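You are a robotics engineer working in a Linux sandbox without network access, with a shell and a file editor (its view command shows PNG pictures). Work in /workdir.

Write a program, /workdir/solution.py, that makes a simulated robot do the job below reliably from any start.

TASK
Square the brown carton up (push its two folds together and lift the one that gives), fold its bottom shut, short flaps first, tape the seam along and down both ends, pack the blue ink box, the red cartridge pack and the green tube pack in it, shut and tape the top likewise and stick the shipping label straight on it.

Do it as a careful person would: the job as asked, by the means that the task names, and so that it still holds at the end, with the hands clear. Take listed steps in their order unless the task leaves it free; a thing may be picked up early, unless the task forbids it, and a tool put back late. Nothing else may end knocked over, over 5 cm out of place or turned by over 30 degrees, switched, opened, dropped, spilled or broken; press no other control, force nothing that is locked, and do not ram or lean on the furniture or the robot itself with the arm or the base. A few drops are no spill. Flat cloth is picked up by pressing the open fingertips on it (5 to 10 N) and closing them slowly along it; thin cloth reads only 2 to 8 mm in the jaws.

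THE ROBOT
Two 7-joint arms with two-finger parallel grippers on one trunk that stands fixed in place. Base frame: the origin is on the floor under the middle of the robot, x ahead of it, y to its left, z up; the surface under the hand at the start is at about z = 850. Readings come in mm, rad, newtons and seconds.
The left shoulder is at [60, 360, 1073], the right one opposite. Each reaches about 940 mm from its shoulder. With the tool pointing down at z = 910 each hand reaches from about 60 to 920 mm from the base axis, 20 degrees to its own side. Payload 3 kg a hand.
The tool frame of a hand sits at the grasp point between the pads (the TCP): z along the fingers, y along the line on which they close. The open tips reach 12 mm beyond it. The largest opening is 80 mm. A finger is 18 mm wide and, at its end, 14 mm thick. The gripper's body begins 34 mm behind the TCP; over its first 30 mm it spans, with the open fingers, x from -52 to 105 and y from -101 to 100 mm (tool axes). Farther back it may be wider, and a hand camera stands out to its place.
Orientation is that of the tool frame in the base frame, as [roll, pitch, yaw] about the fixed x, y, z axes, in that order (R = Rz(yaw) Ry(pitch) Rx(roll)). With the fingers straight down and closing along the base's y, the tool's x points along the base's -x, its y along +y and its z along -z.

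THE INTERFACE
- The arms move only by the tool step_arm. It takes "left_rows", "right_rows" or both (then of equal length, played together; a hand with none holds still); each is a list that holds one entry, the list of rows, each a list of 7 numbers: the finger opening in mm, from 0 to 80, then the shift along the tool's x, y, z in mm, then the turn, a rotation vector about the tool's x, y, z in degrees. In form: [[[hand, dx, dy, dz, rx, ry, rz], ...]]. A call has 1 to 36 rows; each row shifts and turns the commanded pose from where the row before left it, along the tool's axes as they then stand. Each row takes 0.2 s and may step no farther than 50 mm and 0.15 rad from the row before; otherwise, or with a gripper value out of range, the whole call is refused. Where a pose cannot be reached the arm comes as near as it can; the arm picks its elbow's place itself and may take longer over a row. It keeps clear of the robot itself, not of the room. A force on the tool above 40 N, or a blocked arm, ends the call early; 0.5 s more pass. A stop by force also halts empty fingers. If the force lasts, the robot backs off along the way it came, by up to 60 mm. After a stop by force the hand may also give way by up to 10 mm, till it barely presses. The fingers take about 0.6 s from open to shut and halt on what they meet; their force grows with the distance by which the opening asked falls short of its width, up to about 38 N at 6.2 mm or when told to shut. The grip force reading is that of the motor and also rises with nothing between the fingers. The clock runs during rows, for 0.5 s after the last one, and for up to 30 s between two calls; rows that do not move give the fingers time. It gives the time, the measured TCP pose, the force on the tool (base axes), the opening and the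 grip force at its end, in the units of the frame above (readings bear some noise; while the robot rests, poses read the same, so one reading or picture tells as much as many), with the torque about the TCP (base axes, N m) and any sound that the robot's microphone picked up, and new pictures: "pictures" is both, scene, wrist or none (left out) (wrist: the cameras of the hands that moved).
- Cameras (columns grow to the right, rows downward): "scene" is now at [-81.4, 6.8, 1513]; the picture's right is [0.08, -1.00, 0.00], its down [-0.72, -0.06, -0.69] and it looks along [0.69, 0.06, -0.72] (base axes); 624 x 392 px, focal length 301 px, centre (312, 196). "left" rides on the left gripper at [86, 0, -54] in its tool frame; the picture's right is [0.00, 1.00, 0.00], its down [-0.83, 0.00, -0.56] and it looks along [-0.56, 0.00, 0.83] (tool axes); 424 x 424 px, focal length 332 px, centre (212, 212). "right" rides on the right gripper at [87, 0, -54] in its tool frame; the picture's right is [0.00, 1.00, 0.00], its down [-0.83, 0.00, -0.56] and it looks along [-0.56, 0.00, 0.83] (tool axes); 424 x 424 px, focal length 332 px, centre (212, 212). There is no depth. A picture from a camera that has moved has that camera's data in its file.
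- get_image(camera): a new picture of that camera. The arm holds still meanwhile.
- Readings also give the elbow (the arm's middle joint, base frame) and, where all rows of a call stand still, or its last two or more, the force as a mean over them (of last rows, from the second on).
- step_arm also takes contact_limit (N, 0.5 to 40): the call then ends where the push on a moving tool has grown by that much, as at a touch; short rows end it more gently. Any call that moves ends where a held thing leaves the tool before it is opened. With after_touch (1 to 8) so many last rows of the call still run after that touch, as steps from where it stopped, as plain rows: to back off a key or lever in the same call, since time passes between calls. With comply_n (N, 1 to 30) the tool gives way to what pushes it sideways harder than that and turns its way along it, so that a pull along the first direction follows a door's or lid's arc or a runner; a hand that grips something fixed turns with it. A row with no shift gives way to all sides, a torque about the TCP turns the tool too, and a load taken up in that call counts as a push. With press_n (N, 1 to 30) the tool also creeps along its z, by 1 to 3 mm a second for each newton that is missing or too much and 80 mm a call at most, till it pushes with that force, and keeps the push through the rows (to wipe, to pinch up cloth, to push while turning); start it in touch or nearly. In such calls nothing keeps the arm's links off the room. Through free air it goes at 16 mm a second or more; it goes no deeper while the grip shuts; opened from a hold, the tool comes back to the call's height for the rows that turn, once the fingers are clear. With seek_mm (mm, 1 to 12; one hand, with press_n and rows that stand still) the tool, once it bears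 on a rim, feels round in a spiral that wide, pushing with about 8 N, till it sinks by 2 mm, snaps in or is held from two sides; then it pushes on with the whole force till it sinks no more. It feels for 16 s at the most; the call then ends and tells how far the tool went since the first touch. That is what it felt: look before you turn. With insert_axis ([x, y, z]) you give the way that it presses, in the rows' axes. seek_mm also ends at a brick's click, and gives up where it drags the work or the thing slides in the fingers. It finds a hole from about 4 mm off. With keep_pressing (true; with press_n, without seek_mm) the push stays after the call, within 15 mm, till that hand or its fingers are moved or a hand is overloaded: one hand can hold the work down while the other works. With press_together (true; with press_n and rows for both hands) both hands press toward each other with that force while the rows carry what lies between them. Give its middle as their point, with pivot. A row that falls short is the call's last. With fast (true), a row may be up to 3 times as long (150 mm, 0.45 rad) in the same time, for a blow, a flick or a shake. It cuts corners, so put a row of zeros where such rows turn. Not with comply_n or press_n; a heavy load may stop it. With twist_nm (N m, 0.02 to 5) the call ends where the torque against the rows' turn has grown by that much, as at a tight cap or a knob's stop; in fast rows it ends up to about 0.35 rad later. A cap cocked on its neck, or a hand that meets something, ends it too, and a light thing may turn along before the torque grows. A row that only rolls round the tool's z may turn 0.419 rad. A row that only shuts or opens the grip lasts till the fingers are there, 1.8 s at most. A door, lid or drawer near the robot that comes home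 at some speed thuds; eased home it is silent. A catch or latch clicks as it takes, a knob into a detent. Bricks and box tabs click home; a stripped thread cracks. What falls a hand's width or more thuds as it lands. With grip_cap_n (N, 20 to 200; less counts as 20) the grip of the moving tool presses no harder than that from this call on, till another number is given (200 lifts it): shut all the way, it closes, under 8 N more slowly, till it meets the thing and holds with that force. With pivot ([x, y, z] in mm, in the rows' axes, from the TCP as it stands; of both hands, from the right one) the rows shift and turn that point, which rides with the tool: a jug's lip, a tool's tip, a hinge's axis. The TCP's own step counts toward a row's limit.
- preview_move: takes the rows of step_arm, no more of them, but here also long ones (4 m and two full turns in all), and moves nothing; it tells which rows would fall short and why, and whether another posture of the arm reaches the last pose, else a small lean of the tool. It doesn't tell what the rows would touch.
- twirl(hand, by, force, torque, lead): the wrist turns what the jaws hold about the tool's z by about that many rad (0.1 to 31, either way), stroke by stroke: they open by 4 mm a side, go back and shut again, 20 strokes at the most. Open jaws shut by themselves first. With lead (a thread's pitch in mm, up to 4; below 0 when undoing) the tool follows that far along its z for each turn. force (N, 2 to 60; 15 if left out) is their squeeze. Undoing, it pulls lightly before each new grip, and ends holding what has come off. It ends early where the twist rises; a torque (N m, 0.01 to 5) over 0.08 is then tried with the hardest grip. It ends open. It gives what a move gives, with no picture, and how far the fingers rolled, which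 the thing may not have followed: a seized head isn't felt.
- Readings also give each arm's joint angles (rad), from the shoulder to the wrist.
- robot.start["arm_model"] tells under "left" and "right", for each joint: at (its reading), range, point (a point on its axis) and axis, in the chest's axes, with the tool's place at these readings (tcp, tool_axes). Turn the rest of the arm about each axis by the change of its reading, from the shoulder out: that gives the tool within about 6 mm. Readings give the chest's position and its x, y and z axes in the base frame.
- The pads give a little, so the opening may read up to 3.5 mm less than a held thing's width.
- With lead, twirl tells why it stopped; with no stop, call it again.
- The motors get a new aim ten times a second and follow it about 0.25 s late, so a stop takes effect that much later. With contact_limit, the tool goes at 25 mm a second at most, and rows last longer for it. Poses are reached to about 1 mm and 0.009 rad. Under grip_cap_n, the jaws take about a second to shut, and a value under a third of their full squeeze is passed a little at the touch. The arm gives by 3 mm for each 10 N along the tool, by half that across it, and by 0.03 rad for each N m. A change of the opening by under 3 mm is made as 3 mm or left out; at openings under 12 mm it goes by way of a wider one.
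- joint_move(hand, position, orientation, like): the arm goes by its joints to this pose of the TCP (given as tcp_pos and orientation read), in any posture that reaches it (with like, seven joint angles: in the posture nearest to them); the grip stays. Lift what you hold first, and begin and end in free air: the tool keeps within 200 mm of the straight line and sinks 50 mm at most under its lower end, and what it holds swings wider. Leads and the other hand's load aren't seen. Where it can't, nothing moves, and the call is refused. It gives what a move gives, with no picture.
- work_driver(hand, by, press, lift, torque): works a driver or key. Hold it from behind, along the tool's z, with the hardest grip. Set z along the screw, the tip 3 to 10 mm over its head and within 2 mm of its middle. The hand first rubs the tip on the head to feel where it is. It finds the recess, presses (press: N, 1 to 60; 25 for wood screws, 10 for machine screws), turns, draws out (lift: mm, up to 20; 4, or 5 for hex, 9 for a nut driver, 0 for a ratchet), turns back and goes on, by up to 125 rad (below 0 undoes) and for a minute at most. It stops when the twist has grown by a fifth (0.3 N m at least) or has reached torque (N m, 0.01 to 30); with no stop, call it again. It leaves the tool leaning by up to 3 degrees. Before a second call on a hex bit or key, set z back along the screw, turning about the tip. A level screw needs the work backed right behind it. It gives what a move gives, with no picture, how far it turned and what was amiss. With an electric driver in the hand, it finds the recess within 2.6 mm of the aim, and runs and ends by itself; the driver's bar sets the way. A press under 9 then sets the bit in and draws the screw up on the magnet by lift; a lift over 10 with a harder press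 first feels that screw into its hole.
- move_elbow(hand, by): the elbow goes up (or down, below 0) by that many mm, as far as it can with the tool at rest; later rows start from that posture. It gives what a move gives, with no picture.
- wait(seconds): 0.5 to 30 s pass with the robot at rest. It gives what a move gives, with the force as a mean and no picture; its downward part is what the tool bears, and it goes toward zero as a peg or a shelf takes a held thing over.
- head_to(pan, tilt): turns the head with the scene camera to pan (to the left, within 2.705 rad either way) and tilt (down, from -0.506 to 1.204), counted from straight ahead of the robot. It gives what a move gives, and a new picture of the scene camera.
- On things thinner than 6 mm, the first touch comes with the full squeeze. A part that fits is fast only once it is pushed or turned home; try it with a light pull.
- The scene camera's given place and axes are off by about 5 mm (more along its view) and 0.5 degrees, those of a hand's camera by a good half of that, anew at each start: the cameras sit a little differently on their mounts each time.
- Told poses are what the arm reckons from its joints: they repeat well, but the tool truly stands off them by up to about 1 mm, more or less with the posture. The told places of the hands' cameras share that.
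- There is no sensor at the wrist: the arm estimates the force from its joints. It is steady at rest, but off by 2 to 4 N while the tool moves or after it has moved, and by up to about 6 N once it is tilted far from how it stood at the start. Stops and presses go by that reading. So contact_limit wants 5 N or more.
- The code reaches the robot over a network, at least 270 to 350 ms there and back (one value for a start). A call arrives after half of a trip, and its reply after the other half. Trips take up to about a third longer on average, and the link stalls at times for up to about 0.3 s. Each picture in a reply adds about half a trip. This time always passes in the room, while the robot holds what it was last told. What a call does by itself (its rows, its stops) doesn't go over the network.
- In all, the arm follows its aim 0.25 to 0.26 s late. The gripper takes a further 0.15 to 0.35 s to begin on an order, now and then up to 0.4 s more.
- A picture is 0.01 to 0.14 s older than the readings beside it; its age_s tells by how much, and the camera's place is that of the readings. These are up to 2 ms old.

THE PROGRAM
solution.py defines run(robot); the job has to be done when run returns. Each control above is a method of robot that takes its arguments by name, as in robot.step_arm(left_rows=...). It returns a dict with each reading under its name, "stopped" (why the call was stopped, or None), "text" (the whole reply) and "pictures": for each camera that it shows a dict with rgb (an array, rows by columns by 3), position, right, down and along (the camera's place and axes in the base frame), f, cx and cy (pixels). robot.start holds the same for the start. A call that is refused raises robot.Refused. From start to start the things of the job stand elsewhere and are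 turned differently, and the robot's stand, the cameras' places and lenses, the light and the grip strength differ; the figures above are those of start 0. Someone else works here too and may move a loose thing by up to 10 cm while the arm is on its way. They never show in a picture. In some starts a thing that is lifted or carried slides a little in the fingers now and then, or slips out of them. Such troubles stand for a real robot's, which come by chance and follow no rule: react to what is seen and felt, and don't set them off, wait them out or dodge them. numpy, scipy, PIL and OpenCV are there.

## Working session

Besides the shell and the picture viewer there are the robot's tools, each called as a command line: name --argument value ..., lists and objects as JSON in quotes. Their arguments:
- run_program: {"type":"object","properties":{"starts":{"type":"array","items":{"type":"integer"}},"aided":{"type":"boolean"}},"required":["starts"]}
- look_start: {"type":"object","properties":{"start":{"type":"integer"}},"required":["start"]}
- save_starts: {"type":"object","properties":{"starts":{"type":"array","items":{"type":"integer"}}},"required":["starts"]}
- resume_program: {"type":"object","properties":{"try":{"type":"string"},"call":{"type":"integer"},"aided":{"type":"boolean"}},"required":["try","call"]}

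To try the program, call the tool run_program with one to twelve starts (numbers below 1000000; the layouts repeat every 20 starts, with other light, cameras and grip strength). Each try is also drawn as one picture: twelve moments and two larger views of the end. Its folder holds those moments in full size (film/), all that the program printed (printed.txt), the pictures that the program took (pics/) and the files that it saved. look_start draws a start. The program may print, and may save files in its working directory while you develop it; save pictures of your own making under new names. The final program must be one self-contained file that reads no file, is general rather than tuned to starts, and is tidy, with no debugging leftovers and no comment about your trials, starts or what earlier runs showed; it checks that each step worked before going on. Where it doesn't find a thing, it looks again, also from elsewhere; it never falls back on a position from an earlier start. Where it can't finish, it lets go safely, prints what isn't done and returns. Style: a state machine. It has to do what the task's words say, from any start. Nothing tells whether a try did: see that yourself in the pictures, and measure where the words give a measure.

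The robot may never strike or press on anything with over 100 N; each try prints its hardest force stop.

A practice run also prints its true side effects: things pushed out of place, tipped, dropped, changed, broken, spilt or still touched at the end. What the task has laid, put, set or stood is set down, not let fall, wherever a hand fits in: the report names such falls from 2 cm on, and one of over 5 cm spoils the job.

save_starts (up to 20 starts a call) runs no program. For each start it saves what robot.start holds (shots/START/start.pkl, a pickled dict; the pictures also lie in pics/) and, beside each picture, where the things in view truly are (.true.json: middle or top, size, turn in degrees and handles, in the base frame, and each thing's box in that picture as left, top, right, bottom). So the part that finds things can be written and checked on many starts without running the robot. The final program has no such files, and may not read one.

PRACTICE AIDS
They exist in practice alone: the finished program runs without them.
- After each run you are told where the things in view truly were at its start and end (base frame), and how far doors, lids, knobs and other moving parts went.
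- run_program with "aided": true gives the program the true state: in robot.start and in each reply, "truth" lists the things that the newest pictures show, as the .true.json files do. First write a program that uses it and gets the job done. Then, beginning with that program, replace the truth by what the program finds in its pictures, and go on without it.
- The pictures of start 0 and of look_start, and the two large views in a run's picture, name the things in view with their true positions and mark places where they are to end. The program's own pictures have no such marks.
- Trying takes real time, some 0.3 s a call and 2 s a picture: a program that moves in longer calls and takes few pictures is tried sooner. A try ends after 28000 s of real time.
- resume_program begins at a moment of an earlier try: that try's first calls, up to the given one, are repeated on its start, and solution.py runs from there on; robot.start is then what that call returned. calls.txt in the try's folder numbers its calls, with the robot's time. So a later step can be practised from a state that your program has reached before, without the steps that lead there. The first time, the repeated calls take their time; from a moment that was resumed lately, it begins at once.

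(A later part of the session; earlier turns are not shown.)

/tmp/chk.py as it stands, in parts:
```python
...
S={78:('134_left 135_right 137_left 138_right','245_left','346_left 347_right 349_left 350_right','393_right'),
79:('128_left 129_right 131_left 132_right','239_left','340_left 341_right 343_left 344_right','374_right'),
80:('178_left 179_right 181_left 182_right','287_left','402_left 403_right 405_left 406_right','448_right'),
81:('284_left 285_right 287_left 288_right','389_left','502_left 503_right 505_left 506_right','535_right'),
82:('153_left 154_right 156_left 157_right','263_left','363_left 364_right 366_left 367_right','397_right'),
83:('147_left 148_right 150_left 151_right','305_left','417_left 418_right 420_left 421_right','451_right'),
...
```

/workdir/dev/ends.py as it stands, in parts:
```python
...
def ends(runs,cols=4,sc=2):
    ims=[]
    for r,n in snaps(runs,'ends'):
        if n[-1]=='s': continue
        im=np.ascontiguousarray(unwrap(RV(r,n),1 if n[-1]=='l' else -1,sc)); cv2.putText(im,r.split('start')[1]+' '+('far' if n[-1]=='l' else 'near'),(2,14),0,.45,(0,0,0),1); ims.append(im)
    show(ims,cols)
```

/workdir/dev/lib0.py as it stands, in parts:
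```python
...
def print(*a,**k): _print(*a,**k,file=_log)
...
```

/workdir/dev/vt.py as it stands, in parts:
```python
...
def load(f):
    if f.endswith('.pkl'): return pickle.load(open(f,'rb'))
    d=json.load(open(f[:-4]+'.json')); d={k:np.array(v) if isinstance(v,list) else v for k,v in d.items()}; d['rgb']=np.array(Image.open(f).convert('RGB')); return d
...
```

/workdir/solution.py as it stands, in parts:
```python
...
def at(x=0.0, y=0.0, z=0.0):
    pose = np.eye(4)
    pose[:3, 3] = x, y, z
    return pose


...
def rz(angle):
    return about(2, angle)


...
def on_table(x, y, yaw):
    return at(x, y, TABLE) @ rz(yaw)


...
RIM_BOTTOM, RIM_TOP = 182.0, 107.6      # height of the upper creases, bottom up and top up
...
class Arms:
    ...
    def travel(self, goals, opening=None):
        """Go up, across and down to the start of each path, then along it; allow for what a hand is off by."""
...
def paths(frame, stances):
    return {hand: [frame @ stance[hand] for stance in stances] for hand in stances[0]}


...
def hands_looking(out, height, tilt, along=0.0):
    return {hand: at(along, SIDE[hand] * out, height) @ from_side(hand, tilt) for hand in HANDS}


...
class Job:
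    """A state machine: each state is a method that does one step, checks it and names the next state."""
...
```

View /tmp/near.png

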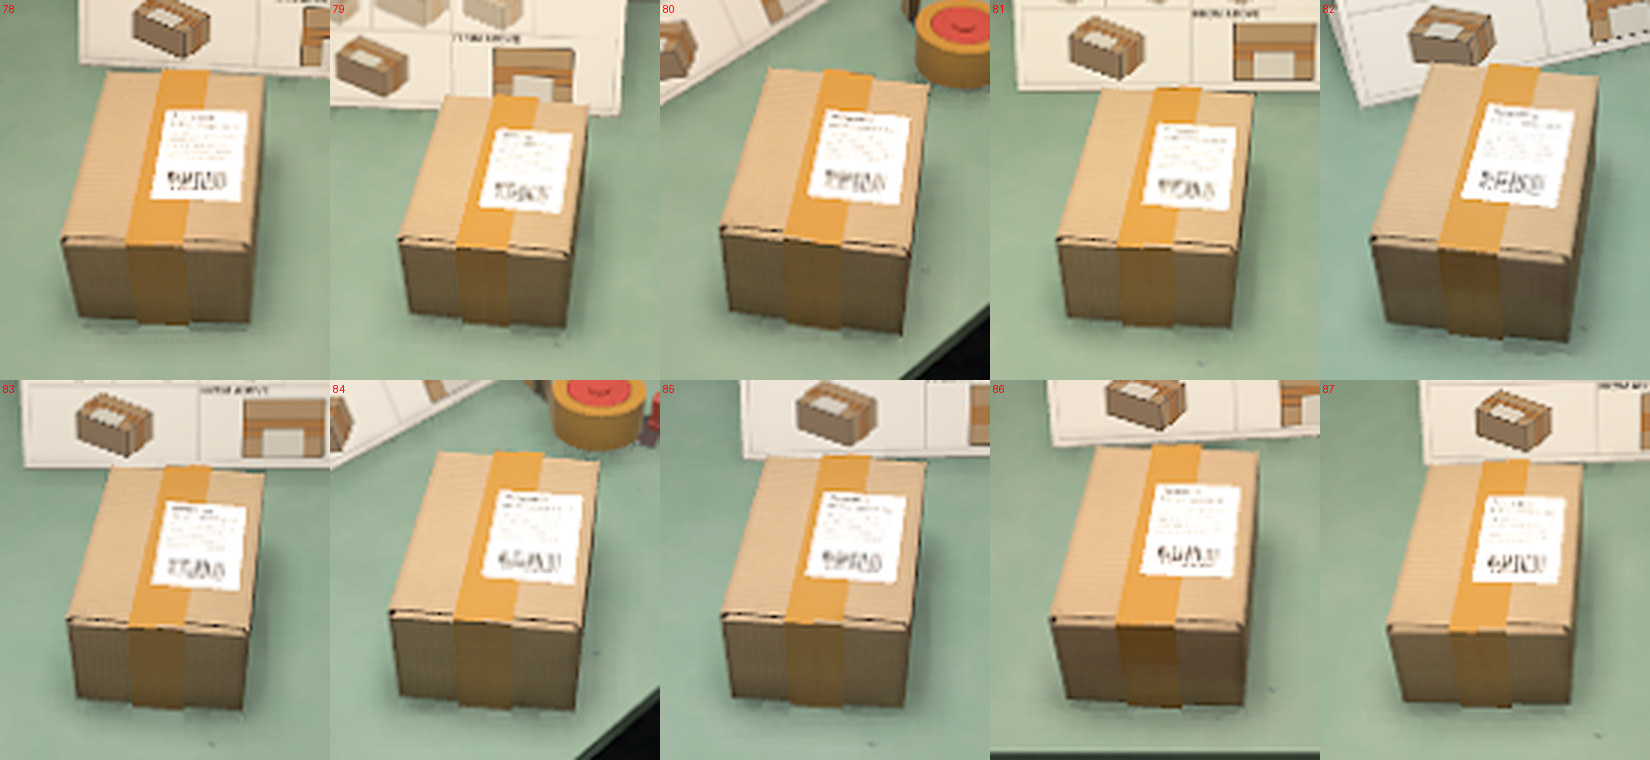

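```bash
cd /workdir; sed -n 285,440p dev/p_job.py; cat dev/ends.py; cat dev/build.py; cat dev/dbg.py; cat dev/leaf.py
```

```text
        """Take the roller through places, each given as along, height and tilt."""
        way = [key for a, b in zip(keys, keys[1:]) for key in steps(a, b, 1 + int(abs(a[2] - b[2]) // 4))]
        self.work([{RIGHT: gun_at(*key) @ self.grip} for key in [keys[0]] + way], step, settle=1)
        if self.arms.gap(RIGHT) > 25:
            raise Trouble("the tape gun has caught on something")

    def bear(self, tries):
        """Try ways of pressing the roller on, each harder than the last, till the tape is heard to run."""
        rips = self.arms.heard.count("rip")
        for keys in tries:
            self.roll(keys, 30)
            if self.arms.heard.count("rip") > rips:
                self.borne += f'{np.array(keys[-1][:2])}'    # DBG
                return keys[-1]
        raise Trouble("the tape does not take hold")

    def dab(self, clear, height, tilt):
        """Press the tape onto an end wall; briskly, since the handle slowly pries the fingers apart."""
        def jab(depth):
            level = height + 7 * (self.arms.gap(RIGHT) - self.handle_gap)    # the roller sinks with the prying
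            return [(clear, level + 5, tilt)] * 2 + [(clear - np.sign(clear) * depth, level, tilt)]

        self.roll(jab(0)[:1], 8)
        return self.bear(map(jab, (13, 19, 25, 30)))

    def tape(self):
        """Run the gun up the far end, along the seam and down the near end, and cut the tape off there."""
        self.borne = ''    # DBG
        self.handle_gap = self.arms.gap(RIGHT)
        self.roll([(142, 40, 12)], 40)
        self.roll([(142, 40, 12), (138, -38, 20)], 25)
        self.dab(131, -44, 20)
        self.arms.heard = ""
        self.roll([(131, -38, 20)], 8)
        self.dab(131, -14, 20)
        self.roll([(129, -6, 20), (128, 16, 14), (112, 24, 10), (98, 21, 8)], 8)
        top = self.bear([(98, height, 8)] for height in np.arange(19.5, 4, -1.5))[1] - 1.5
        self.roll([(98, top, 8), (10, top, 5)])
        self.arms.rise([LEFT], TABLE + self.rim + 40, 10)
        self.work([astride_seam(40, 50, -100), astride_seam(150, 60, -100), at_long_flap(LEFT, 100, 50, -10, 55),
                   at_long_flap(LEFT, 58, 15, -10, 55)], 25)
        self.work([at_long_flap(LEFT, 58, -4, -10, 55)], 3, opening=80)
        self.roll([(10, top, 5), (-40, top, -20), (-103, top - 2, -46), (-107, top + 8, -48), (-124, top + 8, -51),
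                   (-135, 4, -54)])
        self.dab(-133, -17, -63)
        self.roll([(-133, -18, -63)], 8)
        near, low, _ = self.dab(-133, -44, -63)
        log('   NOTE heard', self.borne, self.arms.heard.count('rip'), self.arms.heard.count('snap'))    # DBG
        whole, self.arms.heard = "snap" not in self.arms.heard, ""
        for tilt in range(-46, -33, 2):
            self.roll([(near, low, tilt)] * 2)
            if "snap" in self.arms.heard:
                self.taped = whole
                break
        log('   NOTE cut', tilt, self.arms.heard)    # DBG
        self.roll([(-145, low, tilt)])
        self.roll([(-145, low, tilt), (-150, 60, -15)], 25)
        return self.return_gun

    def lay_gun_down(self):
        """Lay the gun where it was taken up, and slide it to its own place if it is not there."""
        rest = leaned(RIGHT, self.gun_rest @ self.grip)
        self.arms.travel({RIGHT: [drawn_in(RIGHT, at(z=25) @ rest)]})
        self.arms.feel(RIGHT, rest, 25)
        self.arms.grip(RIGHT, 50)
        self.bench.where[GUN] = self.gun_rest
        if not close(self.sight(GUN, ABOVE_GUN) @ GUN_MIDDLE, self.gun_home @ GUN_MIDDLE, 22, 12):
            self.slide_gun(self.gun_home)
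        self.gun_rest = None
        self.arms.park()

    def return_gun(self):
        if self.arms.aim[RIGHT][2, 2] > -0.7:
            self.carry_gun(way_for_tipping(self.bench, self.rim)[::-1])
        self.lay_gun_down()
        return self.inspect_seam

    def seam_shows_tape(self):
        return self.cameras.latest[RIGHT].share("tape", [block((-104, 104), (-10, 10), (HALF_BOARD,))], self.creases()) > 0.9

    def inspect_seam(self):
        """The flaps must stay down by themselves, with tape all along the seam."""
        self.sight_folded_carton()
        taped, self.taped = self.taped and self.seam_shows_tape(), False
        self.arms.travel(paths(self.bench.where[CARTON] @ rz(-50), [hands_looking(200, self.rim + 90, -5)]))    # DBG
        snap('ends', LEFT, RIGHT, 'scene')    # DBG
        self.arms.travel(paths(self.bench.where[CARTON], [hands_looking(200, self.rim + 175, 10)]))    # DBG
        if not taped:
            return self.again(self.set_for_taping, "the seam is not taped")
        return self.done(self.turn_over if self.rim == RIM_BOTTOM else self.peel_label)

    # ---- a tape gun that has slipped from the fingers

    def seek_gun(self):
        """The pose of the gun's roll, found from afar and then from close by; None if it does not show."""
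        def find_from(poses):
            for pose in poses:
                views.extend(self.look_from({RIGHT: leaned(RIGHT, pose, 200)}))
            return find_tumbled(views, TUMBLED_GUN, TABLE + self.rim + 100)

        views = [self.cameras.look("scene")]
        handle = TUMBLED_GUN[0][1]
        x, y, _ = placed(find_from(overlooks(RIGHT)), (-50, -10, 0)).clip((380, -600, 0), (820, 120, 0))
        roll = find_from(at(x, y, 1170) @ rz(bearing((x - 60, y + 360)) + turn) @ at(-110) @ DOWN for turn in (45, -45))
        return roll if sum(view.share("gun", handle, roll) > 0.35 for view in views) > 1 else None

    def fetch_gun(self):
        """Find the gun; bring it back to its place if it lies ready, or else one step nearer to lying so."""
        self.grip = None
        self.sight_folded_carton()
        self.arms.park()
        roll = self.seek_gun()
        if roll is None:
            self.arms.park()
            self.carry_carton(place_aside(self.bench, self.rim, self.creases()))
            raise Trouble("the tape gun is not in sight")
        gun = roll @ inv(GUN_ROLL)
        self.bench.where[GUN] = lying = on_table(*spot(gun))
        log('   NOTE tumbled', SPY.n, placed(gun, (0, 0, 29)), gun[:3, 0], gun[:3, 2], SPY.truth.get('red tape gun', {}).get('handles'))    # DBG
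        if close(gun, lying, 20, 20):
            gun = lying
            handle = leaned(RIGHT, gun @ SHALLOW_GRIP)
            if awkwardness(handle) + hindrance(self.bench, handle, 50) < 100:
                self.pick_gun()
                self.lay_gun_down()
                return self.retry
        if hold := grip_on_tumbled_gun(self.bench, gun):
            self.lift_gun(*hold)
            self.right_gun()
        elif way := drag_of_tumbled_gun(self.bench, gun):
            self.drag_gun(way)
        else:
            self.arms.park()
            self.carry_carton(place_aside(self.bench, self.rim, roll))
        return self.again(self.recover, "the tape gun did not lie ready")

    def drag_gun(self, way):
        """Slide the gun into the open under the fingertips."""
        self.arms.travel({RIGHT: [at(z=25) @ way[0]]}, 0)
        self.arms.feel(RIGHT, at(z=-20) @ way[0], 45)
        pressing = at(z=(self.arms.aim[RIGHT] - way[0])[2, 3] - 4)
        self.arms.move({RIGHT: [drawn_in(RIGHT, pressing @ pose) for pose in way]}, 10, settle=1)
        snap('hang', 'scene')    # DBG

    def lift_gun(self, grip, righting):
        """Lift the gun so lightly that it swings down if it is held by its handle."""
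        self.arms.travel({RIGHT: [grip @ at(z=-50)]})
        self.arms.feel(RIGHT, grip, 15)
        self.arms.grip(RIGHT, 0, grip_cap_n=20)
        if not self.holds_gun(62):
            raise Trouble("the tape gun is not in the fingers")
        self.righting = righting
        upright = at(*grip[:2, 3], TABLE + righting[0][2, 3]) @ lean(bearing(-grip[:, 0]), 0)
        self.arms.move({RIGHT: [drawn_in(RIGHT, pose) for pose in (at(z=30) @ grip, leaned(RIGHT, upright))]}, 15)

    def right_gun(self):
def unwrap(v,sgn,sc=2):
    P=v.p['where'][CARTON]; rim=v.p['rim']
    ys=np.arange(-80,80,1/sc); ss=np.arange(-30,110,1/sc)
    Y,S=np.meshgrid(ys,ss); X=np.where(S<0,END+1.6+S,END+1.6)*sgn; Z=np.where(S<0,rim+1.6,rim+1.6-S)
    px=v.pixels(placed(P,np.dstack([X,Y,Z]))).astype(np.float32)
    im=cv2.remap(v.p['rgb'].astype(np.float32),px[...,0],px[...,1],cv2.INTER_LINEAR)
    w=S>=0; im[w]*=130/np.median(im[w][:,0]); return im.clip(0,255).astype(np.uint8)
def ends(runs,cols=4,sc=2):
    ims=[]
    for r,n in snaps(runs,'ends'):
        if n[-1]=='s': continue
        im=np.ascontiguousarray(unwrap(RV(r,n),1 if n[-1]=='l' else -1,sc)); cv2.putText(im,r.split('start')[1]+' '+('far' if n[-1]=='l' else 'near'),(2,14),0,.45,(0,0,0),1); ims.append(im)
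    show(ims,cols)
#!/usr/bin/env python3
"""build.py [final] [stop=state:n] [resume=RUN:CALL]"""
import sys,re,glob,zlib,base64,py_compile
a=dict((x.split('=')+[''])[:2] for x in sys.argv[1:])
src=''.join(open(f'/workdir/dev/p_{m}.py').read() for m in('geo','vis','things','arm','moves','plan','job'))
if 'final' in a: src=re.sub(r'.*# DBG\n','',src)
else:
    job=src[src.index('class Job'):]
    defs=set(re.findall(r'    def (\w+)\(self\):',job)); names=sorted(n for n in defs if re.search(r'(self|job)\.'+n+r'\b(?!\()',job))
    st=(a.get('stop','-')+':1').split(':'); res=''
    if 'resume' in a:
        r,c=a['resume'].split(':'); res=base64.b64encode(zlib.compress(open(glob.glob(f'/workdir/runs/{r}/st{int(c):03d}.st')[0],'rb').read())).decode()
    src+=open('/workdir/dev/dbg.py').read()+f'STATE_NAMES={names}\nSTOP_AT=[{st[0]!r},{st[1]}]\nRESUME={res!r}\nQUIET=True\n'
open('/workdir/solution.py','w').write(src); py_compile.compile('/workdir/solution.py',doraise=True); print(len(src.split('\n')),'lines')


# ======================= DEV ONLY
import pickle, base64, zlib, traceback, time
from PIL import Image
np.set_printoptions(precision=1, suppress=True, linewidth=200)
_log = open('log.txt', 'a', buffering=1)
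def log(*a): print(*a, file=_log)
class Spy:
    def __init__(s, r): s.r = r; s.start = r.start; s.Refused = r.Refused; s.n = 0; s.truth = {}; s.last = r.start; s.clock = r.start.get('clock', 0)
    def __getattr__(s, name):
        def f(**k):
            if name == 'step_arm' and PROBE and not k.pop('_p', 0):
                n = max(len(v[0]) for a, v in k.items() if a.endswith('_rows'))
                for i in range(0, n, PROBE):
                    o = f(**{a: [v[0][i:i+PROBE]] if a.endswith('_rows') else v for a, v in k.items()}, _p=1)
                    p = s.get_image(camera='scene'); log(f'  #{s.n} P{i}/{n}', true_spot(s, CARTON, 0), tstate(p), *(np.round(o[h+'_force']).astype(int) for h in HANDS))
                    if o['stopped'] or 'short by' in o['text']: break
                return o
            o = getattr(s.r, name)(**k); s.n += 1; s.last = o; s.clock = o.get('clock', s.clock)
            for t in o.get('truth') or []: s.truth[t['name']] = t
            for l in o['text'].split('\n'):
                if not l.startswith(('clock','left_','right_','chest','head pan','left joints allow','right joints allow','taken','stopped: None')) and l.strip(): log(f'  #{s.n} T', l[:170])
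            if name in('step_arm','joint_move','move_elbow'):
                hs = [h for h in HANDS if h+'_rows' in k or k.get('hand') == h]
                log(f'  #{s.n} m', ' | '.join(f"{h[0]}{np.array(o[h+'_tcp_pos'])} F{np.array(o[h+'_force'])} g{o[h+'_finger_gap']} e{o[h+'_elbow'][2]:.0f}" for h in hs))
                log(f'  #{s.n} q', ' | '.join(f"{h[0]}{np.round(o[h+'_joint angles'],2).tolist()}" for h in hs))
            for c, p in (o.get('pictures') or {}).items():
                if name == 'get_image':
                    Image.fromarray(p['rgb']).save(f'c{s.n:03d}{c[0]}.png'); pickle.dump(dict(p, truth=o.get('truth'), tcp={h: JOB.arms.pose(h) for h in HANDS}, where=dict(JOB.bench.where), grip=JOB.grip, rim=JOB.rim), open(f'c{s.n:03d}{c[0]}.pkl', 'wb'))
            return o
        return f
def tstate(o):
    s = ''
    for t in o.get('truth') or []:
        n = t['name']
        if 'now' in t: s += ''.join(w[0] for w in n.split()[2:]) + f"={t['now']:.0f} " if abs(t['now']) > .5 else ''
    return s
def true_spot(spy, name, flat):
    T = spy.truth
    try:
        if name == CARTON:
            b = T['brown carton back wall']; l = T['brown carton left wall']
            if flat:
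                d = np.array(l['centre'][:2]) - b['pivot'][:2]; ey = d/np.linalg.norm(d)
                return np.r_[(np.array(l['centre'][:2])-110*ey+b['pivot'][:2]+185*ey+b['centre'][:2]+75*ey)/3, np.degrees(np.arctan2(-d[0], d[1]))]
            r = T['brown carton right wall']; return np.r_[np.add(l['centre'][:2], r['centre'][:2])/2, wrap(bearing(np.subtract(l['centre'], r['centre'])), 180)]
        if name == GUN: g = T['red tape gun']; return np.r_[g['handles'][0][:2], g['yaw']]
        return np.r_[T[name]['centre'][:2], T[name]['yaw'] + (90 if name == LABEL else 0)]
    except KeyError: return None
def instrument(job, spy):
    def wrapm(name):
        f = getattr(Job, name)
        def g(self, *a, **k):
            top = name in STATE_NAMES
            if top:
                log(f'{name.upper()} #{spy.n} t{spy.clock:.0f}')
                st = {k_: v for k_, v in self.__dict__.items() if k_ not in ('arms', 'cameras', 'bench') and not callable(v)}; st['_retry'] = getattr(self.retry, '__name__', 'look_around')
                pickle.dump((name, spy.n, st, self.arms.aim, self.arms.opening, self.cameras.casts, self.cameras.offsets, {n: tuple(t) for n, t in self.bench.things.items()}, self.bench.where, self.bench.table), open(f'st{spy.n:03d}.st', 'wb'))
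                if name == STOP_AT[0]:
                    STOP_AT[1] -= 1
                    if STOP_AT[1] <= 0: raise SystemExit
            try: r = f(self, *a, **k)
            except Trouble as e:
                if top: log('TROUBLE', name, str(e)[:150]); spy.get_image(camera='scene'); log('  S', tstate(spy.last))
                raise
            if name == 'sight':
                t = true_spot(spy, a[0], self.bench.things[CARTON].solids[0][2] > 120); e = ''
                if t is not None: e = spot(r) - t; e[2] = wrap(e[2], 180)
                log(f'  #{spy.n} sight', a[0], spot(r), 'err', e, 'fit', np.round(np.multiply(self.matches, 100)).astype(int), self.bench.things[a[0]].angle, tstate(spy.last) if a[0] == CARTON else '')
            return r
        g.__name__ = name; g.__doc__ = f.__doc__; setattr(Job, name, g)
    for n in STATE_NAMES + ['sight']: wrapm(n)
    for n in [n for n in globals() if n.startswith('place_for')]:
        def mk(f, n=n):
            def g(*a):
                t = time.time(); r = f(*a); log('  ', n, spot(r), f'{time.time()-t:.1f}s'); return r
            return g
        globals()[n] = mk(globals()[n])
def run(robot):
    global SPY, JOB
    SPY = spy = Spy(robot); JOB = job = Job(spy); instrument(job, spy); first = 'look_around'
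    if RESUME:
        first, spy.n, st, job.arms.aim, job.arms.opening, job.cameras.casts, job.cameras.offsets, th, job.bench.where, job.bench.table = pickle.loads(zlib.decompress(base64.b64decode(RESUME)))
        job.__dict__.update(st); job.retry = getattr(job, st.get('_retry', first)); job.bench.things = {n: THINGS[n] if n != CARTON or t[1][0][2] > 120 else rebuilt(t) for n, t in th.items()}
    try: job.run(getattr(job, first))
    except (SystemExit, Trouble): pass
    except Exception: log(traceback.format_exc()[-700:])
    log(f'END #{spy.n} t{spy.clock:.0f}')
    

def probe(n):
    global PROBE
    PROBE = n
PROBE = 0

def rebuilt(t):
    rim = t[1][0][-1] - FLAP; rim = RIM_BOTTOM if rim > 150 else RIM_TOP
    return SPREAD_CARTON if t[1][0][3] > 100 else carton_thing(rim) if max(p[:, 2].max() for p in t[0][0][1]) > rim + 30 else carton_thing(rim, 90, 90)

def snap(tag, *cams):
    for c in cams: JOB.cameras.look(c); log(f'  #{SPY.n} q snap {tag} {SPY.n}{c[0]}')

def gun_truth():
    p = SPY.get_image(camera='right'); g = {t['name']: t for t in p.get('truth') or []}.get('red tape gun')
    if not g: return None
    h, c = placed(inv(JOB.arms.pose(RIGHT)), [g['handles'][0], g['centre']]); d = c - h
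    return np.r_[h[[0, 2]], np.degrees(np.arctan2(d[2], -d[0]))]
import sys
for d in sorted(glob.glob('/workdir/runs/087_*')+glob.glob('/workdir/runs/085_*')):
    last=None; o=[]
    for f in sorted(glob.glob(d+'/c*.pkl')):
        T={t['name']:t for t in load(f)['truth'] or []}.get('carton leaflet')
        if T:
            c=np.r_[T['centre'][:2],T['yaw']]
            if last is None or np.abs(c-last).max()>2: o.append((f[-8:-4],c.round().astype(int).tolist())); last=c
    print(d[-11:],o)
```

```bash
cd /workdir
for s in 78 79 80 81 82 83 84 85 86 87; do echo -n "$s: "; tail -1 runs/091_start$s/calls.txt | cut -c1-120; done
grep -n "def hands_looking" -A8 solution.py; grep -n "^def paths" -A8 solution.py; grep -n "^class Job" -A32 solution.py; grep -n "def travel" -A24 solution.py; tail -8 solution.py; cat runs/091_start78/pics/349_left.json; grep -n "def FV" -A8 dev/tv.py; grep -n "^def on_table" -A4 solution.py
```

```text
78: 340 860.8 s joint_move
79: 334 858.5 s joint_move
80: 396 1018.5 s joint_move
81: 493 1290.2 s joint_move
82: 354 888.8 s joint_move
83: 408 983.1 s joint_move
84: 389 990.0 s joint_move
85: 347 868.0 s joint_move
86: 466 1223.3 s joint_move
87: 376 923.6 s joint_move
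713:def hands_looking(out, height, tilt, along=0.0):
714-    return {hand: at(along, SIDE[hand] * out, height) @ from_side(hand, tilt) for hand in HANDS}
715-
716-
717-def overlooks(hand):
718-    """Poses in the base frame from which a hand's camera sees its half of the table."""
719-    places = (400, 330, 1250, 20, 0), (600, 130, 1250, 0, -10), (660, 380, 1200, 85, 0)
720-    return [at(x, SIDE[hand] * y, z) @ lean(-SIDE[hand] * heading, tilt) for x, y, z, heading, tilt in places]
721-
705:def paths(frame, stances):
706-    return {hand: [frame @ stance[hand] for stance in stances] for hand in stances[0]}
707-
708-
709-def from_side(hand, tilt):
710-    return lean(-90 * SIDE[hand], tilt)
711-
712-
713-def hands_looking(out, height, tilt, along=0.0):
1120:class Job:
1121-    """A state machine: each state is a method that does one step, checks it and names the next state."""
1122-
1123-    def __init__(self, robot):
1124-        self.arms = Arms(robot)
1125-        self.cameras = Cameras(self.arms)
1126-        self.bench = Bench()
1127-        self.rim = RIM_BOTTOM
1128-        self.unpacked = list(PACKS)
1129-        self.taped = False
1130-        self.gun_home = None    # the gun's own place
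1131-        self.gun_rest = self.pack_rest = None    # while a thing is taken up: where it can be put back
1132-        self.grip = self.handle_gap = None    # how the gun sits in the fingers
1133-        self.righting = None    # the way to lay a tumbled gun that is in the fingers
1134-        self.pinch = self.at_carton = None    # how the label is held, and the arm's posture for laying it
1135-        self.retry, self.setbacks = self.look_around, 0
1136-        self.undone = ["square the carton up", "shut and tape its bottom", *(f"pack the {name}" for name in PACKS),
1137-                       "shut and tape its top", "stick the label on"]
1138-
1139-    # ---- looking
1140-
1141-    def look_from(self, poses):
1142-        """The views of the hand cameras from these poses, leaned as far as the arms need."""
1143-        self.arms.travel({hand: [leaned(hand, pose, pose[2, 3] - TABLE - 40)] for hand, pose in poses.items()}, 80)
1144-        return [self.cameras.look(hand) for hand in poses]
1145-
1146-    def outlooks(self):
1147-        """Views of the table from one place after another: first the head's, then the hands'."""
1148-        for pan, tilt in ((0.0, 0.8), (0.4, 0.85), (-0.4, 0.85), (0.0, 0.6)):
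1149-            self.arms.call("head_to", pan=pan, tilt=tilt)
1150-            yield self.cameras.look("scene")
1151-        for hand in HANDS:
1152-            views = [view for pose in overlooks(hand) for view in self.look_from({hand: pose})]
583:    def travel(self, goals, opening=None):
584-        """Go up, across and down to the start of each path, then along it; allow for what a hand is off by."""
585-        ways = {}
586-        for hand, path in goals.items():
587-            start, end = self.aim[hand], path[0]
588-            height = max(end[2, 3], OVERHEAD if apart(start, end)[1] > 45 else min(start[2, 3], OVERHEAD))
589-            start, end = raised(start, height), raised(end, height)
590-            ways[hand] = [drawn_in(hand, pose) for pose in (start, halfway(hand, start, end), end, *path[:-1])] + path[-1:]
591-        self.move(ways, opening=opening, settle=2)
592-        for hand in goals:
593-            self.aim[hand] = at(*0.7 * (self.pose(hand) - self.aim[hand])[:3, 3].clip(-3, 3)) @ self.aim[hand]
594-
595-    def feel(self, hand, pose, slack):
596-        """Go gently toward a pose; a touch within so many mm of it counts as being there."""
597-        try:
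598-            self.move({hand: [pose]}, 5, settle=1, contact_limit=10)
599-        except Trouble:
600-            if not close(self.aim[hand], pose, slack, 5):
601-                raise
602-
603-    def grip(self, hand, opening, **options):
604-        self.move({hand: [self.aim[hand]]}, opening=opening, settle=1, **options)
605-
606-    def rise(self, hands, height, step=40.0):
607-        """Go straight up to at least that height."""
        if self.gun_rest is not None:
            self.undone.append("put the tape gun back")
        print("Not done: " + ", ".join(self.undone) + "." if self.undone else "The job is done.")


def run(robot):
    job = Job(robot)
    job.run(job.look_around)
{"position": [525.6, 363.1, 1170.0], "right": [0.9985, -0.0539, 0.0062], "down": [-0.043, -0.7159, 0.6969], "along": [-0.0332, -0.6962, -0.7172], "f": 331.8, "cx": 212.0, "cy": 212.0, "age_s": 0.032}57:def FV(f):
58-    """calibrated view of a picture in a run's pics folder"""
59-    d,b=os.path.split(f); c=b[:-4].split('_')[1]
60-    if (d,c) not in _F:
61-        vs=[View(load(g)) for g in sorted(glob.glob(f'{d}/*_{c}.png'))[:9]]
62-        _F[d,c]=(np.median([x for x in (v.cast() for v in vs) if x is not None] or [(0,0)],axis=0),np.median([x for x in (v.offset() for v in vs if c!='scene') if x is not None] or [(0,0,0)],axis=0))
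63-    p=load(f); v=View(p,*_F[d,c]); v.p=p; return v
74:def on_table(x, y, yaw):
75-    return at(x, y, TABLE) @ rz(yaw)
76-
77-
78-def raised(pose, height):
```

```bash
cd /workdir; cat > dev/inspect_ends.py <<'E'


def run(robot):
    import pickle
    job = Job(robot)
    truth = {t["name"]: t for t in robot.get_image(camera="scene")["truth"]}
    for n, t in truth.items():
        if "flap" not in n and "wall" not in n: print(n, t.get("centre"), t.get("yaw"))
    lab = truth["shipping label"]
    yaw = (lab["yaw"] + 45) % 90 - 45
    carton = on_table(*lab["centre"][:2], yaw) @ at(5, 33)
    out = []
    for turn, height, tilt in ((-50, 90, -5),):
        try:
            job.arms.travel(paths(carton @ rz(turn), [hands_looking(200, RIM_TOP + height, tilt)]), 80)
        except Trouble as e:
            print(e)
        out += [robot.get_image(camera=h)["pictures"][h] for h in HANDS]
    pickle.dump((carton, out), open("ends.pkl", "wb"))
E
cat keep/final_091.py dev/inspect_ends.py > solution.py; python3 -m py_compile solution.py && echo ok
```

```text
ok
```

resume_program --try "091_start78" --call 340 --aided true

```text
start 78: the program ran to its end; ended at 865 s after 4 calls; force stops 0; side effects: none; picture: runs/092_start78/film.png
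truly, at the start (base frame, mm): brown carton middle [467.0, 3.0, 852.0], turned -107.0 degrees; blue ink box middle [387.0, 279.0, 872.0], turned -93.0 degrees; brown carton inside top [422.0, 17.0, 928.0], turned -107.0 degrees; red cartridge pack middle [558.0, 191.0, 867.0], turned 5.0 degrees; green tube pack middle [664.0, 304.0, 863.0], turned 66.0 degrees; shipping label middle [571.0, -568.0, 925.0], turned -100.0 degrees; brown carton back top flap middle [511.0, -167.0, 861.0], turned to 0.0 degrees (shut 90.0, open 0.0); red tape gun middle [593.0, -380.0, 879.0], turned -13.0 degrees; brown carton left wall middle [477.0, 37.0, 858.0], turned to 2.0 degrees (shut 90.0, open 0.0); brown carton left top flap middle [561.0, 11.0, 858.0], turned to 0.0 degrees (shut 90.0, open 0.0); brown carton back wall middle [423.0, -140.0, 861.0], turned to 178.0 degrees (shut 90.0, open 0.0); brown carton front top flap middle [555.0, -24.0, 852.0], turned to 0.0 degrees (shut 90.0, open 0.0); brown carton left bottom flap middle [394.0, 62.0, 858.0], turned to 0.0 degrees (shut 90.0, open 0.0); carton leaflet middle [845.0, -16.0, 983.0], turned -95.0 degrees; brown carton front bottom flap middle [380.0, 30.0, 852.0], turned to 0.0 degrees (shut 90.0, open 0.0); brown carton back bottom flap middle [336.0, -114.0, 861.0], turned to 0.0 degrees (shut 90.0, open 0.0)
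truly, at the end (base frame, mm): brown carton middle [514.0, 146.0, 905.0], turned -4.0 degrees; shipping label middle [504.0, 42.0, 960.0], turned -93.0 degrees; brown carton left top flap middle [437.0, 75.0, 954.0], turned to 89.8 degrees (shut 90.0, open 0.0); brown carton right top flap middle [584.0, 64.0, 954.0], turned to 89.8 degrees (shut 90.0, open 0.0); brown carton left wall middle [399.0, 76.0, 905.0], turned to 89.1 degrees (shut 90.0, open 0.0); brown carton back top flap middle [509.0, 31.0, 958.0], turned to 90.0 degrees (shut 90.0, open 0.0); brown carton right wall middle [622.0, 62.0, 905.0], turned to 89.1 degrees (shut 90.0, open 0.0); brown carton front top flap middle [512.0, 108.0, 958.0], turned to 90.1 degrees (shut 90.0, open 0.0); brown carton back wall middle [506.0, -8.0, 905.0], turned to 90.9 degrees (shut 90.0, open 0.0); carton leaflet middle [845.0, -16.0, 983.0], turned -95.0 degrees
truly, parts that move: brown carton back top flap turns from 90 (shut) to 0 (open) degrees: 0 at the start, -70.5 to 90.3 on the way, 90 at the end; brown carton left wall turns from 90 (shut) to 0 (open) degrees: 2 at the start, 2 to 126.9 on the way, 89.1 at the end; brown carton left top flap turns from 90 (shut) to 0 (open) degrees: 0 at the start, -3 to 102.7 on the way, 89.8 at the end; brown carton back wall turns from 90 (shut) to 0 (open) degrees: 178 at the start, 53.1 to 178 on the way, 90.9 at the end; brown carton front top flap turns from 90 (shut) to 0 (open) degrees: 0 at the start, -71.3 to 90.3 on the way, 90.1 at the end; brown carton left bottom flap turns from 90 (shut) to 0 (open) degrees: 0 at the start, 0 to 90 on the way, 89.7 at the end; brown carton front bottom flap turns from 90 (shut) to 0 (open) degrees: 0 at the start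, 0 to 90.3 on the way, 90 at the end; brown carton back bottom flap turns from 90 (shut) to 0 (open) degrees: 0 at the start, 0 to 90.3 on the way, 90 at the end
brown carton [514.0, 146.0, 905.0] -4.0
red cartridge pack [504.0, 72.0, 870.0] -93.0
green tube pack [510.0, 70.0, 900.0] 87.0
shipping label [504.0, 42.0, 960.0] -93.0
red tape gun [595.0, -380.0, 879.0] -12.0
label feeder [597.0, -573.0, 887.0] -100.0
```

```bash
cd /workdir; cp solution.py /tmp/inspect_solution.py; cp keep/final_091.py solution.py; cat > /tmp/e.py <<'E'
import pickle,glob,numpy as np
from PIL import Image, ImageDraw
ims=[]
for f in sorted(glob.glob('/workdir/runs/09[2-9]_*/ends.pkl')+glob.glob('/workdir/runs/1??_*/ends.pkl')):
    c,o=pickle.load(open(f,'rb'))
    for p,n in zip(o,('far','near')):
        i=Image.fromarray((255*(p['rgb'][::-1,::-1]/255.)**0.6).astype(np.uint8)); ImageDraw.Draw(i).text((3,3),f.split('/')[-2]+' '+n,fill=(255,0,0)); ims.append(i)
cols=min(4,len(ims)); o=Image.new('RGB',(424*cols,424*((len(ims)+cols-1)//cols)))
for k,i in enumerate(ims): o.paste(i,(424*(k%cols),424*(k//cols)))
o.save('/tmp/ends.png')
E
python3 /tmp/e.py
```

```text
(no output)
```

View /tmp/ends.png

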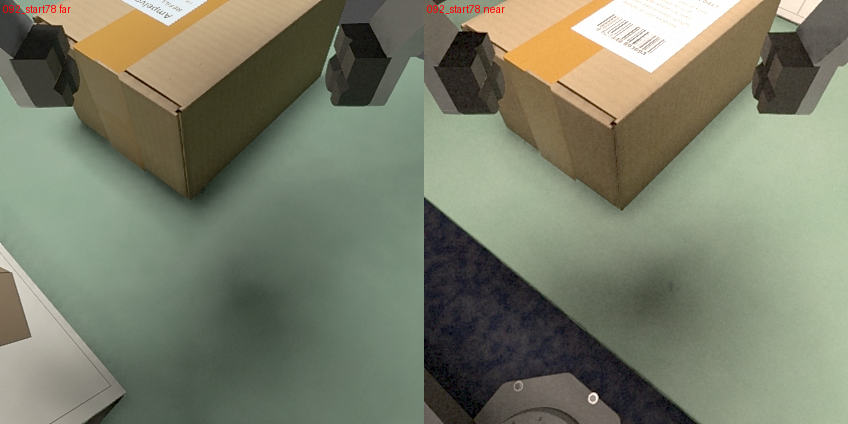

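```bash
cd /workdir; cat > /tmp/far.py <<'E'
import json,glob,numpy as np,cv2
from PIL import Image
exec(open('/tmp/chk.py').read().split('W=300')[0])
rows=[]
for s,(a,b,c,d) in S.items():
    D=f'runs/091_start{s}/pics/'
    L,R=[np.array(json.load(open(D+n+'.json'))['position']) for n in c.split()[2:]]
    m=(L+R)/2; ey=(L-R); ey[2]=0; ey/=np.linalg.norm(ey); ex=np.array([ey[1],-ey[0],0]); m[2]=850
    first=int(c.split()[0][:3])-14
    for f in sorted(glob.glob(D+'*.json')):
        if int(f.split('/')[-1][:3])<first: continue
        j=json.load(open(f)); p=m+ex*112+[0,0,85]; v=p-j['position']
        z=v@j['along']; u=j['cx']+j['f']*(v@j['right'])/z; w=j['cy']+j['f']*(v@j['down'])/z
        face=-(v@ex)/np.linalg.norm(v)
        if face>0.03 and z>0 and 0<u<424 and 0<w<424: print(s,f[-14:],round(face,2),int(u),int(w))
    fr=sorted(glob.glob(f'runs/091_start{s}/film/*.png'))
    rows.append(np.vstack([np.asarray(Image.open(x).convert('RGB'))[30:270,150:550] for x in (fr[1],fr[-1])]))
Image.fromarray(np.vstack([np.hstack(rows[:5]),np.hstack(rows[5:])])).save('/tmp/leaf.png')
E
python3 /tmp/far.py
```

```text
(no output)
```

View /tmp/leaf.png

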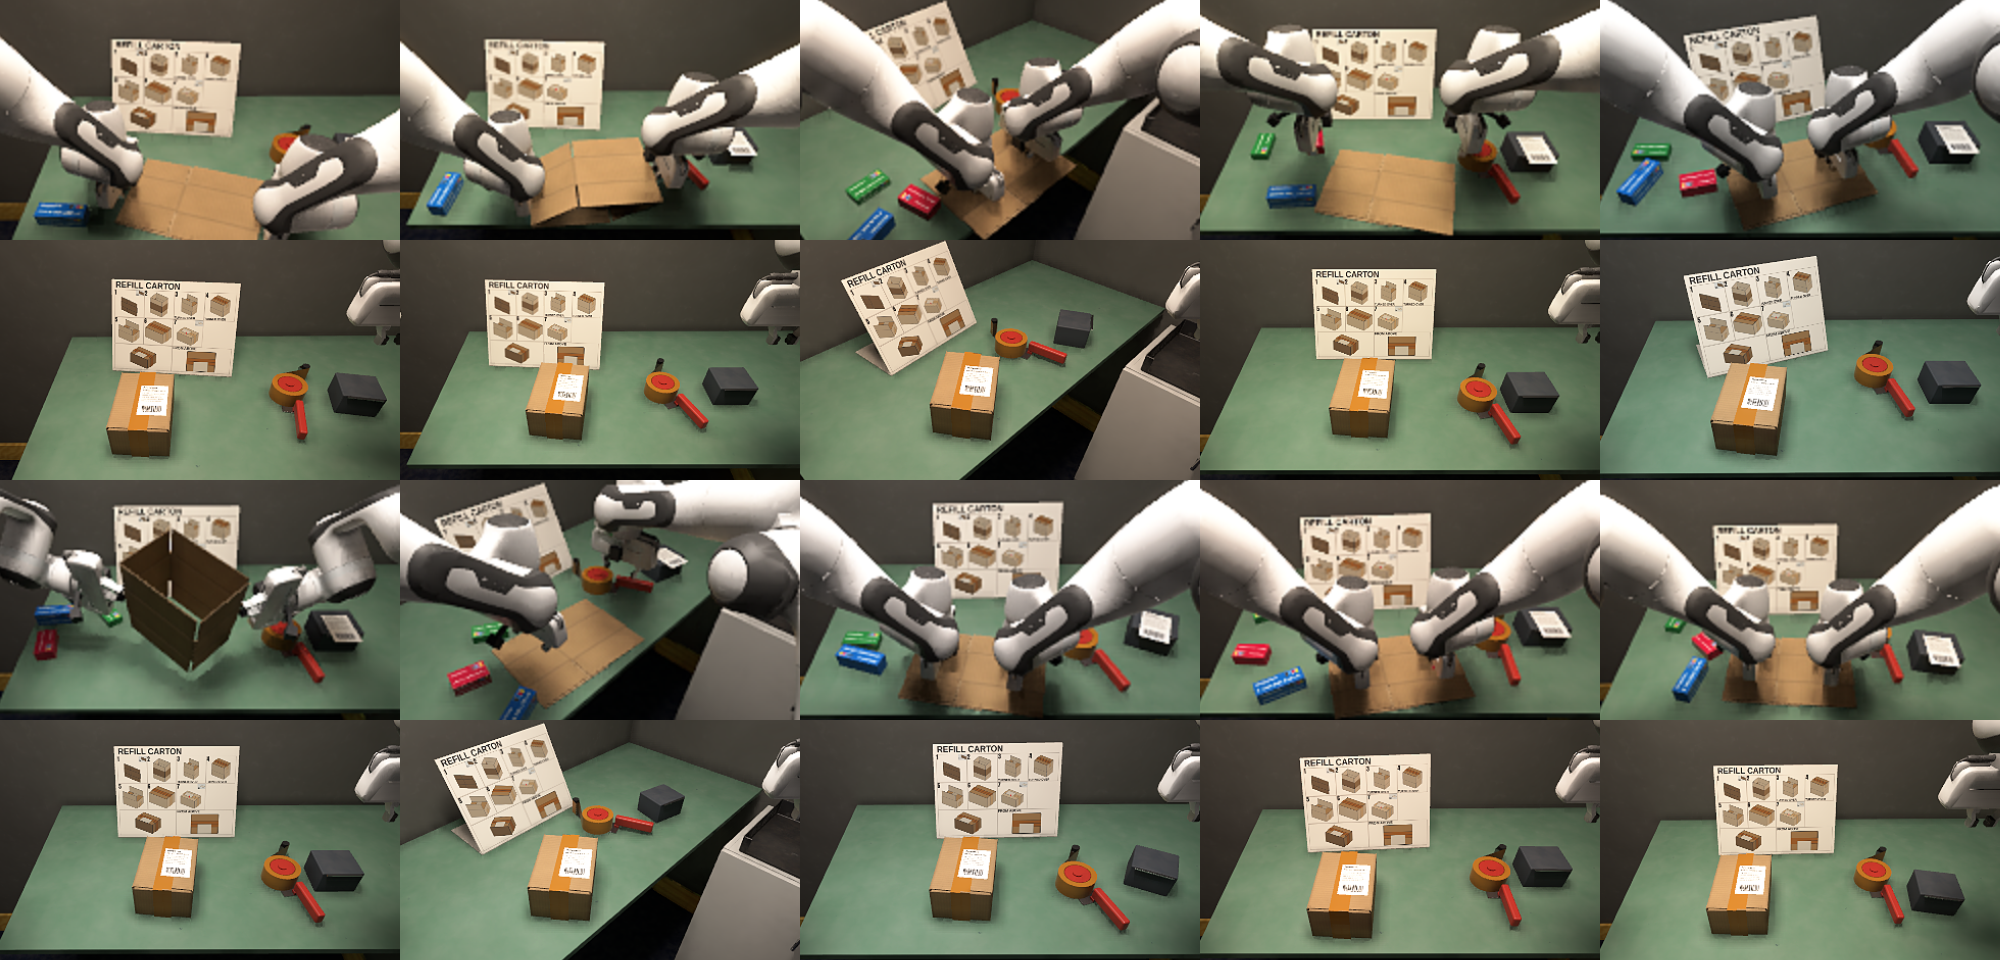

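```bash
cd /workdir; cp /tmp/inspect_solution.py solution.py
```

```text
(no output)
```

resume_program --try "091_start84" --call 389 --aided true

```text
start 84: the program ran to its end; ended at 991 s after 4 calls; force stops 0; side effects: none; picture: runs/093_start84/film.png
truly, at the start (base frame, mm): brown carton middle [562.0, 28.0, 852.0], turned -38.0 degrees; blue ink box middle [341.0, 117.0, 872.0], turned -22.0 degrees; brown carton inside top [533.0, -9.0, 928.0], turned -38.0 degrees; red cartridge pack middle [451.0, 256.0, 867.0], turned -59.0 degrees; green tube pack middle [631.0, 236.0, 863.0], turned 105.0 degrees; shipping label middle [956.0, -352.0, 925.0], turned -58.0 degrees; brown carton left top flap middle [589.0, 118.0, 858.0], turned to 0.0 degrees (shut 90.0, open 0.0); brown carton back bottom flap middle [623.0, -137.0, 861.0], turned to 0.0 degrees (shut 90.0, open 0.0); brown carton front top flap middle [619.0, 100.0, 852.0], turned to 0.0 degrees (shut 90.0, open 0.0); brown carton left wall middle [534.0, 50.0, 858.0], turned to 2.0 degrees (shut 90.0, open 0.0); brown carton front bottom flap middle [505.0, -44.0, 852.0], turned to 0.0 degrees (shut 90.0, open 0.0); brown carton left bottom flap middle [480.0, -19.0, 858.0], turned to 0.0 degrees (shut 90.0, open 0.0); brown carton back wall middle [680.0, -65.0, 861.0], turned to 178.0 degrees (shut 90.0, open 0.0)
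truly, at the end (base frame, mm): brown carton middle [581.0, 86.0, 905.0], turned -8.0 degrees; shipping label middle [563.0, -18.0, 960.0], turned -97.0 degrees; brown carton left top flap middle [499.0, 20.0, 954.0], turned to 89.7 degrees (shut 90.0, open 0.0); brown carton right top flap middle [645.0, -1.0, 954.0], turned to 89.7 degrees (shut 90.0, open 0.0); brown carton left wall middle [461.0, 25.0, 905.0], turned to 88.8 degrees (shut 90.0, open 0.0); brown carton back top flap middle [568.0, -29.0, 958.0], turned to 89.9 degrees (shut 90.0, open 0.0); brown carton right wall middle [683.0, -6.0, 905.0], turned to 88.8 degrees (shut 90.0, open 0.0); brown carton front top flap middle [576.0, 48.0, 958.0], turned to 90.0 degrees (shut 90.0, open 0.0); brown carton back wall middle [563.0, -67.0, 905.0], turned to 91.2 degrees (shut 90.0, open 0.0); carton leaflet middle [940.0, 198.0, 983.0], turned -45.0 degrees; red tape gun middle [878.0, -136.0, 879.0], turned 68.0 degrees
truly, parts that move: brown carton left top flap turns from 90 (shut) to 0 (open) degrees: 0 at the start, -3.9 to 101.9 on the way, 89.7 at the end; brown carton back bottom flap turns from 90 (shut) to 0 (open) degrees: 0 at the start, 0 to 90.1 on the way, 90 at the end; brown carton front top flap turns from 90 (shut) to 0 (open) degrees: 0 at the start, -70.1 to 90.3 on the way, 90 at the end; brown carton left wall turns from 90 (shut) to 0 (open) degrees: 2 at the start, 2 to 127 on the way, 88.8 at the end; brown carton front bottom flap turns from 90 (shut) to 0 (open) degrees: 0 at the start, 0 to 90.1 on the way, 90 at the end; brown carton left bottom flap turns from 90 (shut) to 0 (open) degrees: 0 at the start, 0 to 89.8 on the way, 89.7 at the end; brown carton back wall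 turns from 90 (shut) to 0 (open) degrees: 178 at the start, 53 to 178 on the way, 91.2 at the end; brown carton back top flap turns from 90 (shut) to 0 (open) degrees: 0 at the start, -72.3 to 90.3 on the way, 89.9 at the end
brown carton [581.0, 86.0, 905.0] -8.0
brown carton inside None -8.0
red cartridge pack [566.0, 13.0, 870.0] -98.0
green tube pack [573.0, 10.0, 900.0] 83.0
shipping label [563.0, -18.0, 960.0] -97.0
```

resume_program --try "091_start87" --call 376 --aided true

```text
start 87: the program ran to its end; ended at 931 s after 4 calls; force stops 0; side effects: none; picture: runs/094_start87/film.png
truly, at the start (base frame, mm): brown carton middle [559.0, 8.0, 852.0], turned -92.0 degrees; blue ink box middle [440.0, 215.0, 872.0], turned -16.0 degrees; brown carton inside top [512.0, 9.0, 928.0], turned -92.0 degrees; red cartridge pack middle [580.0, 192.0, 867.0], turned -138.0 degrees; green tube pack middle [712.0, 312.0, 863.0], turned 168.0 degrees; shipping label middle [495.0, -496.0, 925.0], turned -101.0 degrees; brown carton back bottom flap middle [464.0, -139.0, 861.0], turned to 0.0 degrees (shut 90.0, open 0.0); brown carton back wall middle [555.0, -142.0, 861.0], turned to 178.0 degrees (shut 90.0, open 0.0); red tape gun middle [575.0, -350.0, 879.0], turned 0.0 degrees; brown carton back top flap middle [646.0, -144.0, 861.0], turned to 0.0 degrees (shut 90.0, open 0.0); brown carton front bottom flap middle [468.0, 10.0, 852.0], turned to 0.0 degrees (shut 90.0, open 0.0); brown carton left bottom flap middle [473.0, 45.0, 858.0], turned to 0.0 degrees (shut 90.0, open 0.0); brown carton left wall middle [560.0, 43.0, 858.0], turned to 2.0 degrees (shut 90.0, open 0.0); brown carton front top flap middle [650.0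, 6.0, 852.0], turned to 0.0 degrees (shut 90.0, open 0.0); label feeder middle [520.0, -501.0, 887.0], turned -101.0 degrees; brown carton left top flap middle [647.0, 41.0, 858.0], turned to 0.0 degrees (shut 90.0, open 0.0)
truly, at the end (base frame, mm): brown carton middle [513.0, 148.0, 905.0], turned -4.0 degrees; shipping label middle [510.0, 45.0, 960.0], turned -93.0 degrees; brown carton left top flap middle [438.0, 77.0, 954.0], turned to 89.8 degrees (shut 90.0, open 0.0); brown carton right top flap middle [585.0, 65.0, 954.0], turned to 89.8 degrees (shut 90.0, open 0.0); brown carton left wall middle [399.0, 78.0, 905.0], turned to 87.6 degrees (shut 90.0, open 0.0); brown carton back top flap middle [512.0, 32.0, 958.0], turned to 90.0 degrees (shut 90.0, open 0.0); brown carton right wall middle [623.0, 64.0, 905.0], turned to 87.6 degrees (shut 90.0, open 0.0); brown carton front top flap middle [511.0, 110.0, 958.0], turned to 90.1 degrees (shut 90.0, open 0.0); brown carton back wall middle [509.0, -6.0, 905.0], turned to 92.4 degrees (shut 90.0, open 0.0); carton leaflet middle [853.0, -33.0, 983.0], turned -89.0 degrees; red tape gun middle [575.0, -350.0, 879.0], turned 0.0 degrees
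truly, parts that move: brown carton back bottom flap turns from 90 (shut) to 0 (open) degrees: 0 at the start, 0 to 90.3 on the way, 90 at the end; brown carton back wall turns from 90 (shut) to 0 (open) degrees: 178 at the start, 53.1 to 178 on the way, 92.4 at the end; brown carton back top flap turns from 90 (shut) to 0 (open) degrees: 0 at the start, -70.8 to 90.3 on the way, 90 at the end; brown carton front bottom flap turns from 90 (shut) to 0 (open) degrees: 0 at the start, 0 to 90.3 on the way, 90 at the end; brown carton left bottom flap turns from 90 (shut) to 0 (open) degrees: 0 at the start, 0 to 90 on the way, 89.7 at the end; brown carton left wall turns from 90 (shut) to 0 (open) degrees: 2 at the start, 2 to 126.9 on the way, 87.6 at the end; brown carton front top flap turns from 90 (shut) to 0 (open) degrees: 0 at the start, -70.1 to 90.3 on the way, 90.1 at the end; brown carton left top flap turns from 90 (shut) to 0 (open) degrees: 0 at the start, -3.6 to 103.8 on the way, 89.8 at the end
brown carton [513.0, 148.0, 905.0] -4.0
red cartridge pack [509.0, 73.0, 870.0] -92.0
green tube pack [513.0, 69.0, 900.0] 88.0
shipping label [510.0, 45.0, 960.0] -93.0
label feeder [520.0, -501.0, 887.0] -101.0
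red tape gun [575.0, -350.0, 879.0] 0.0
```

```bash
cd /workdir; cp keep/final_091.py solution.py; python3 /tmp/e.py
```

```text
(no output)
```

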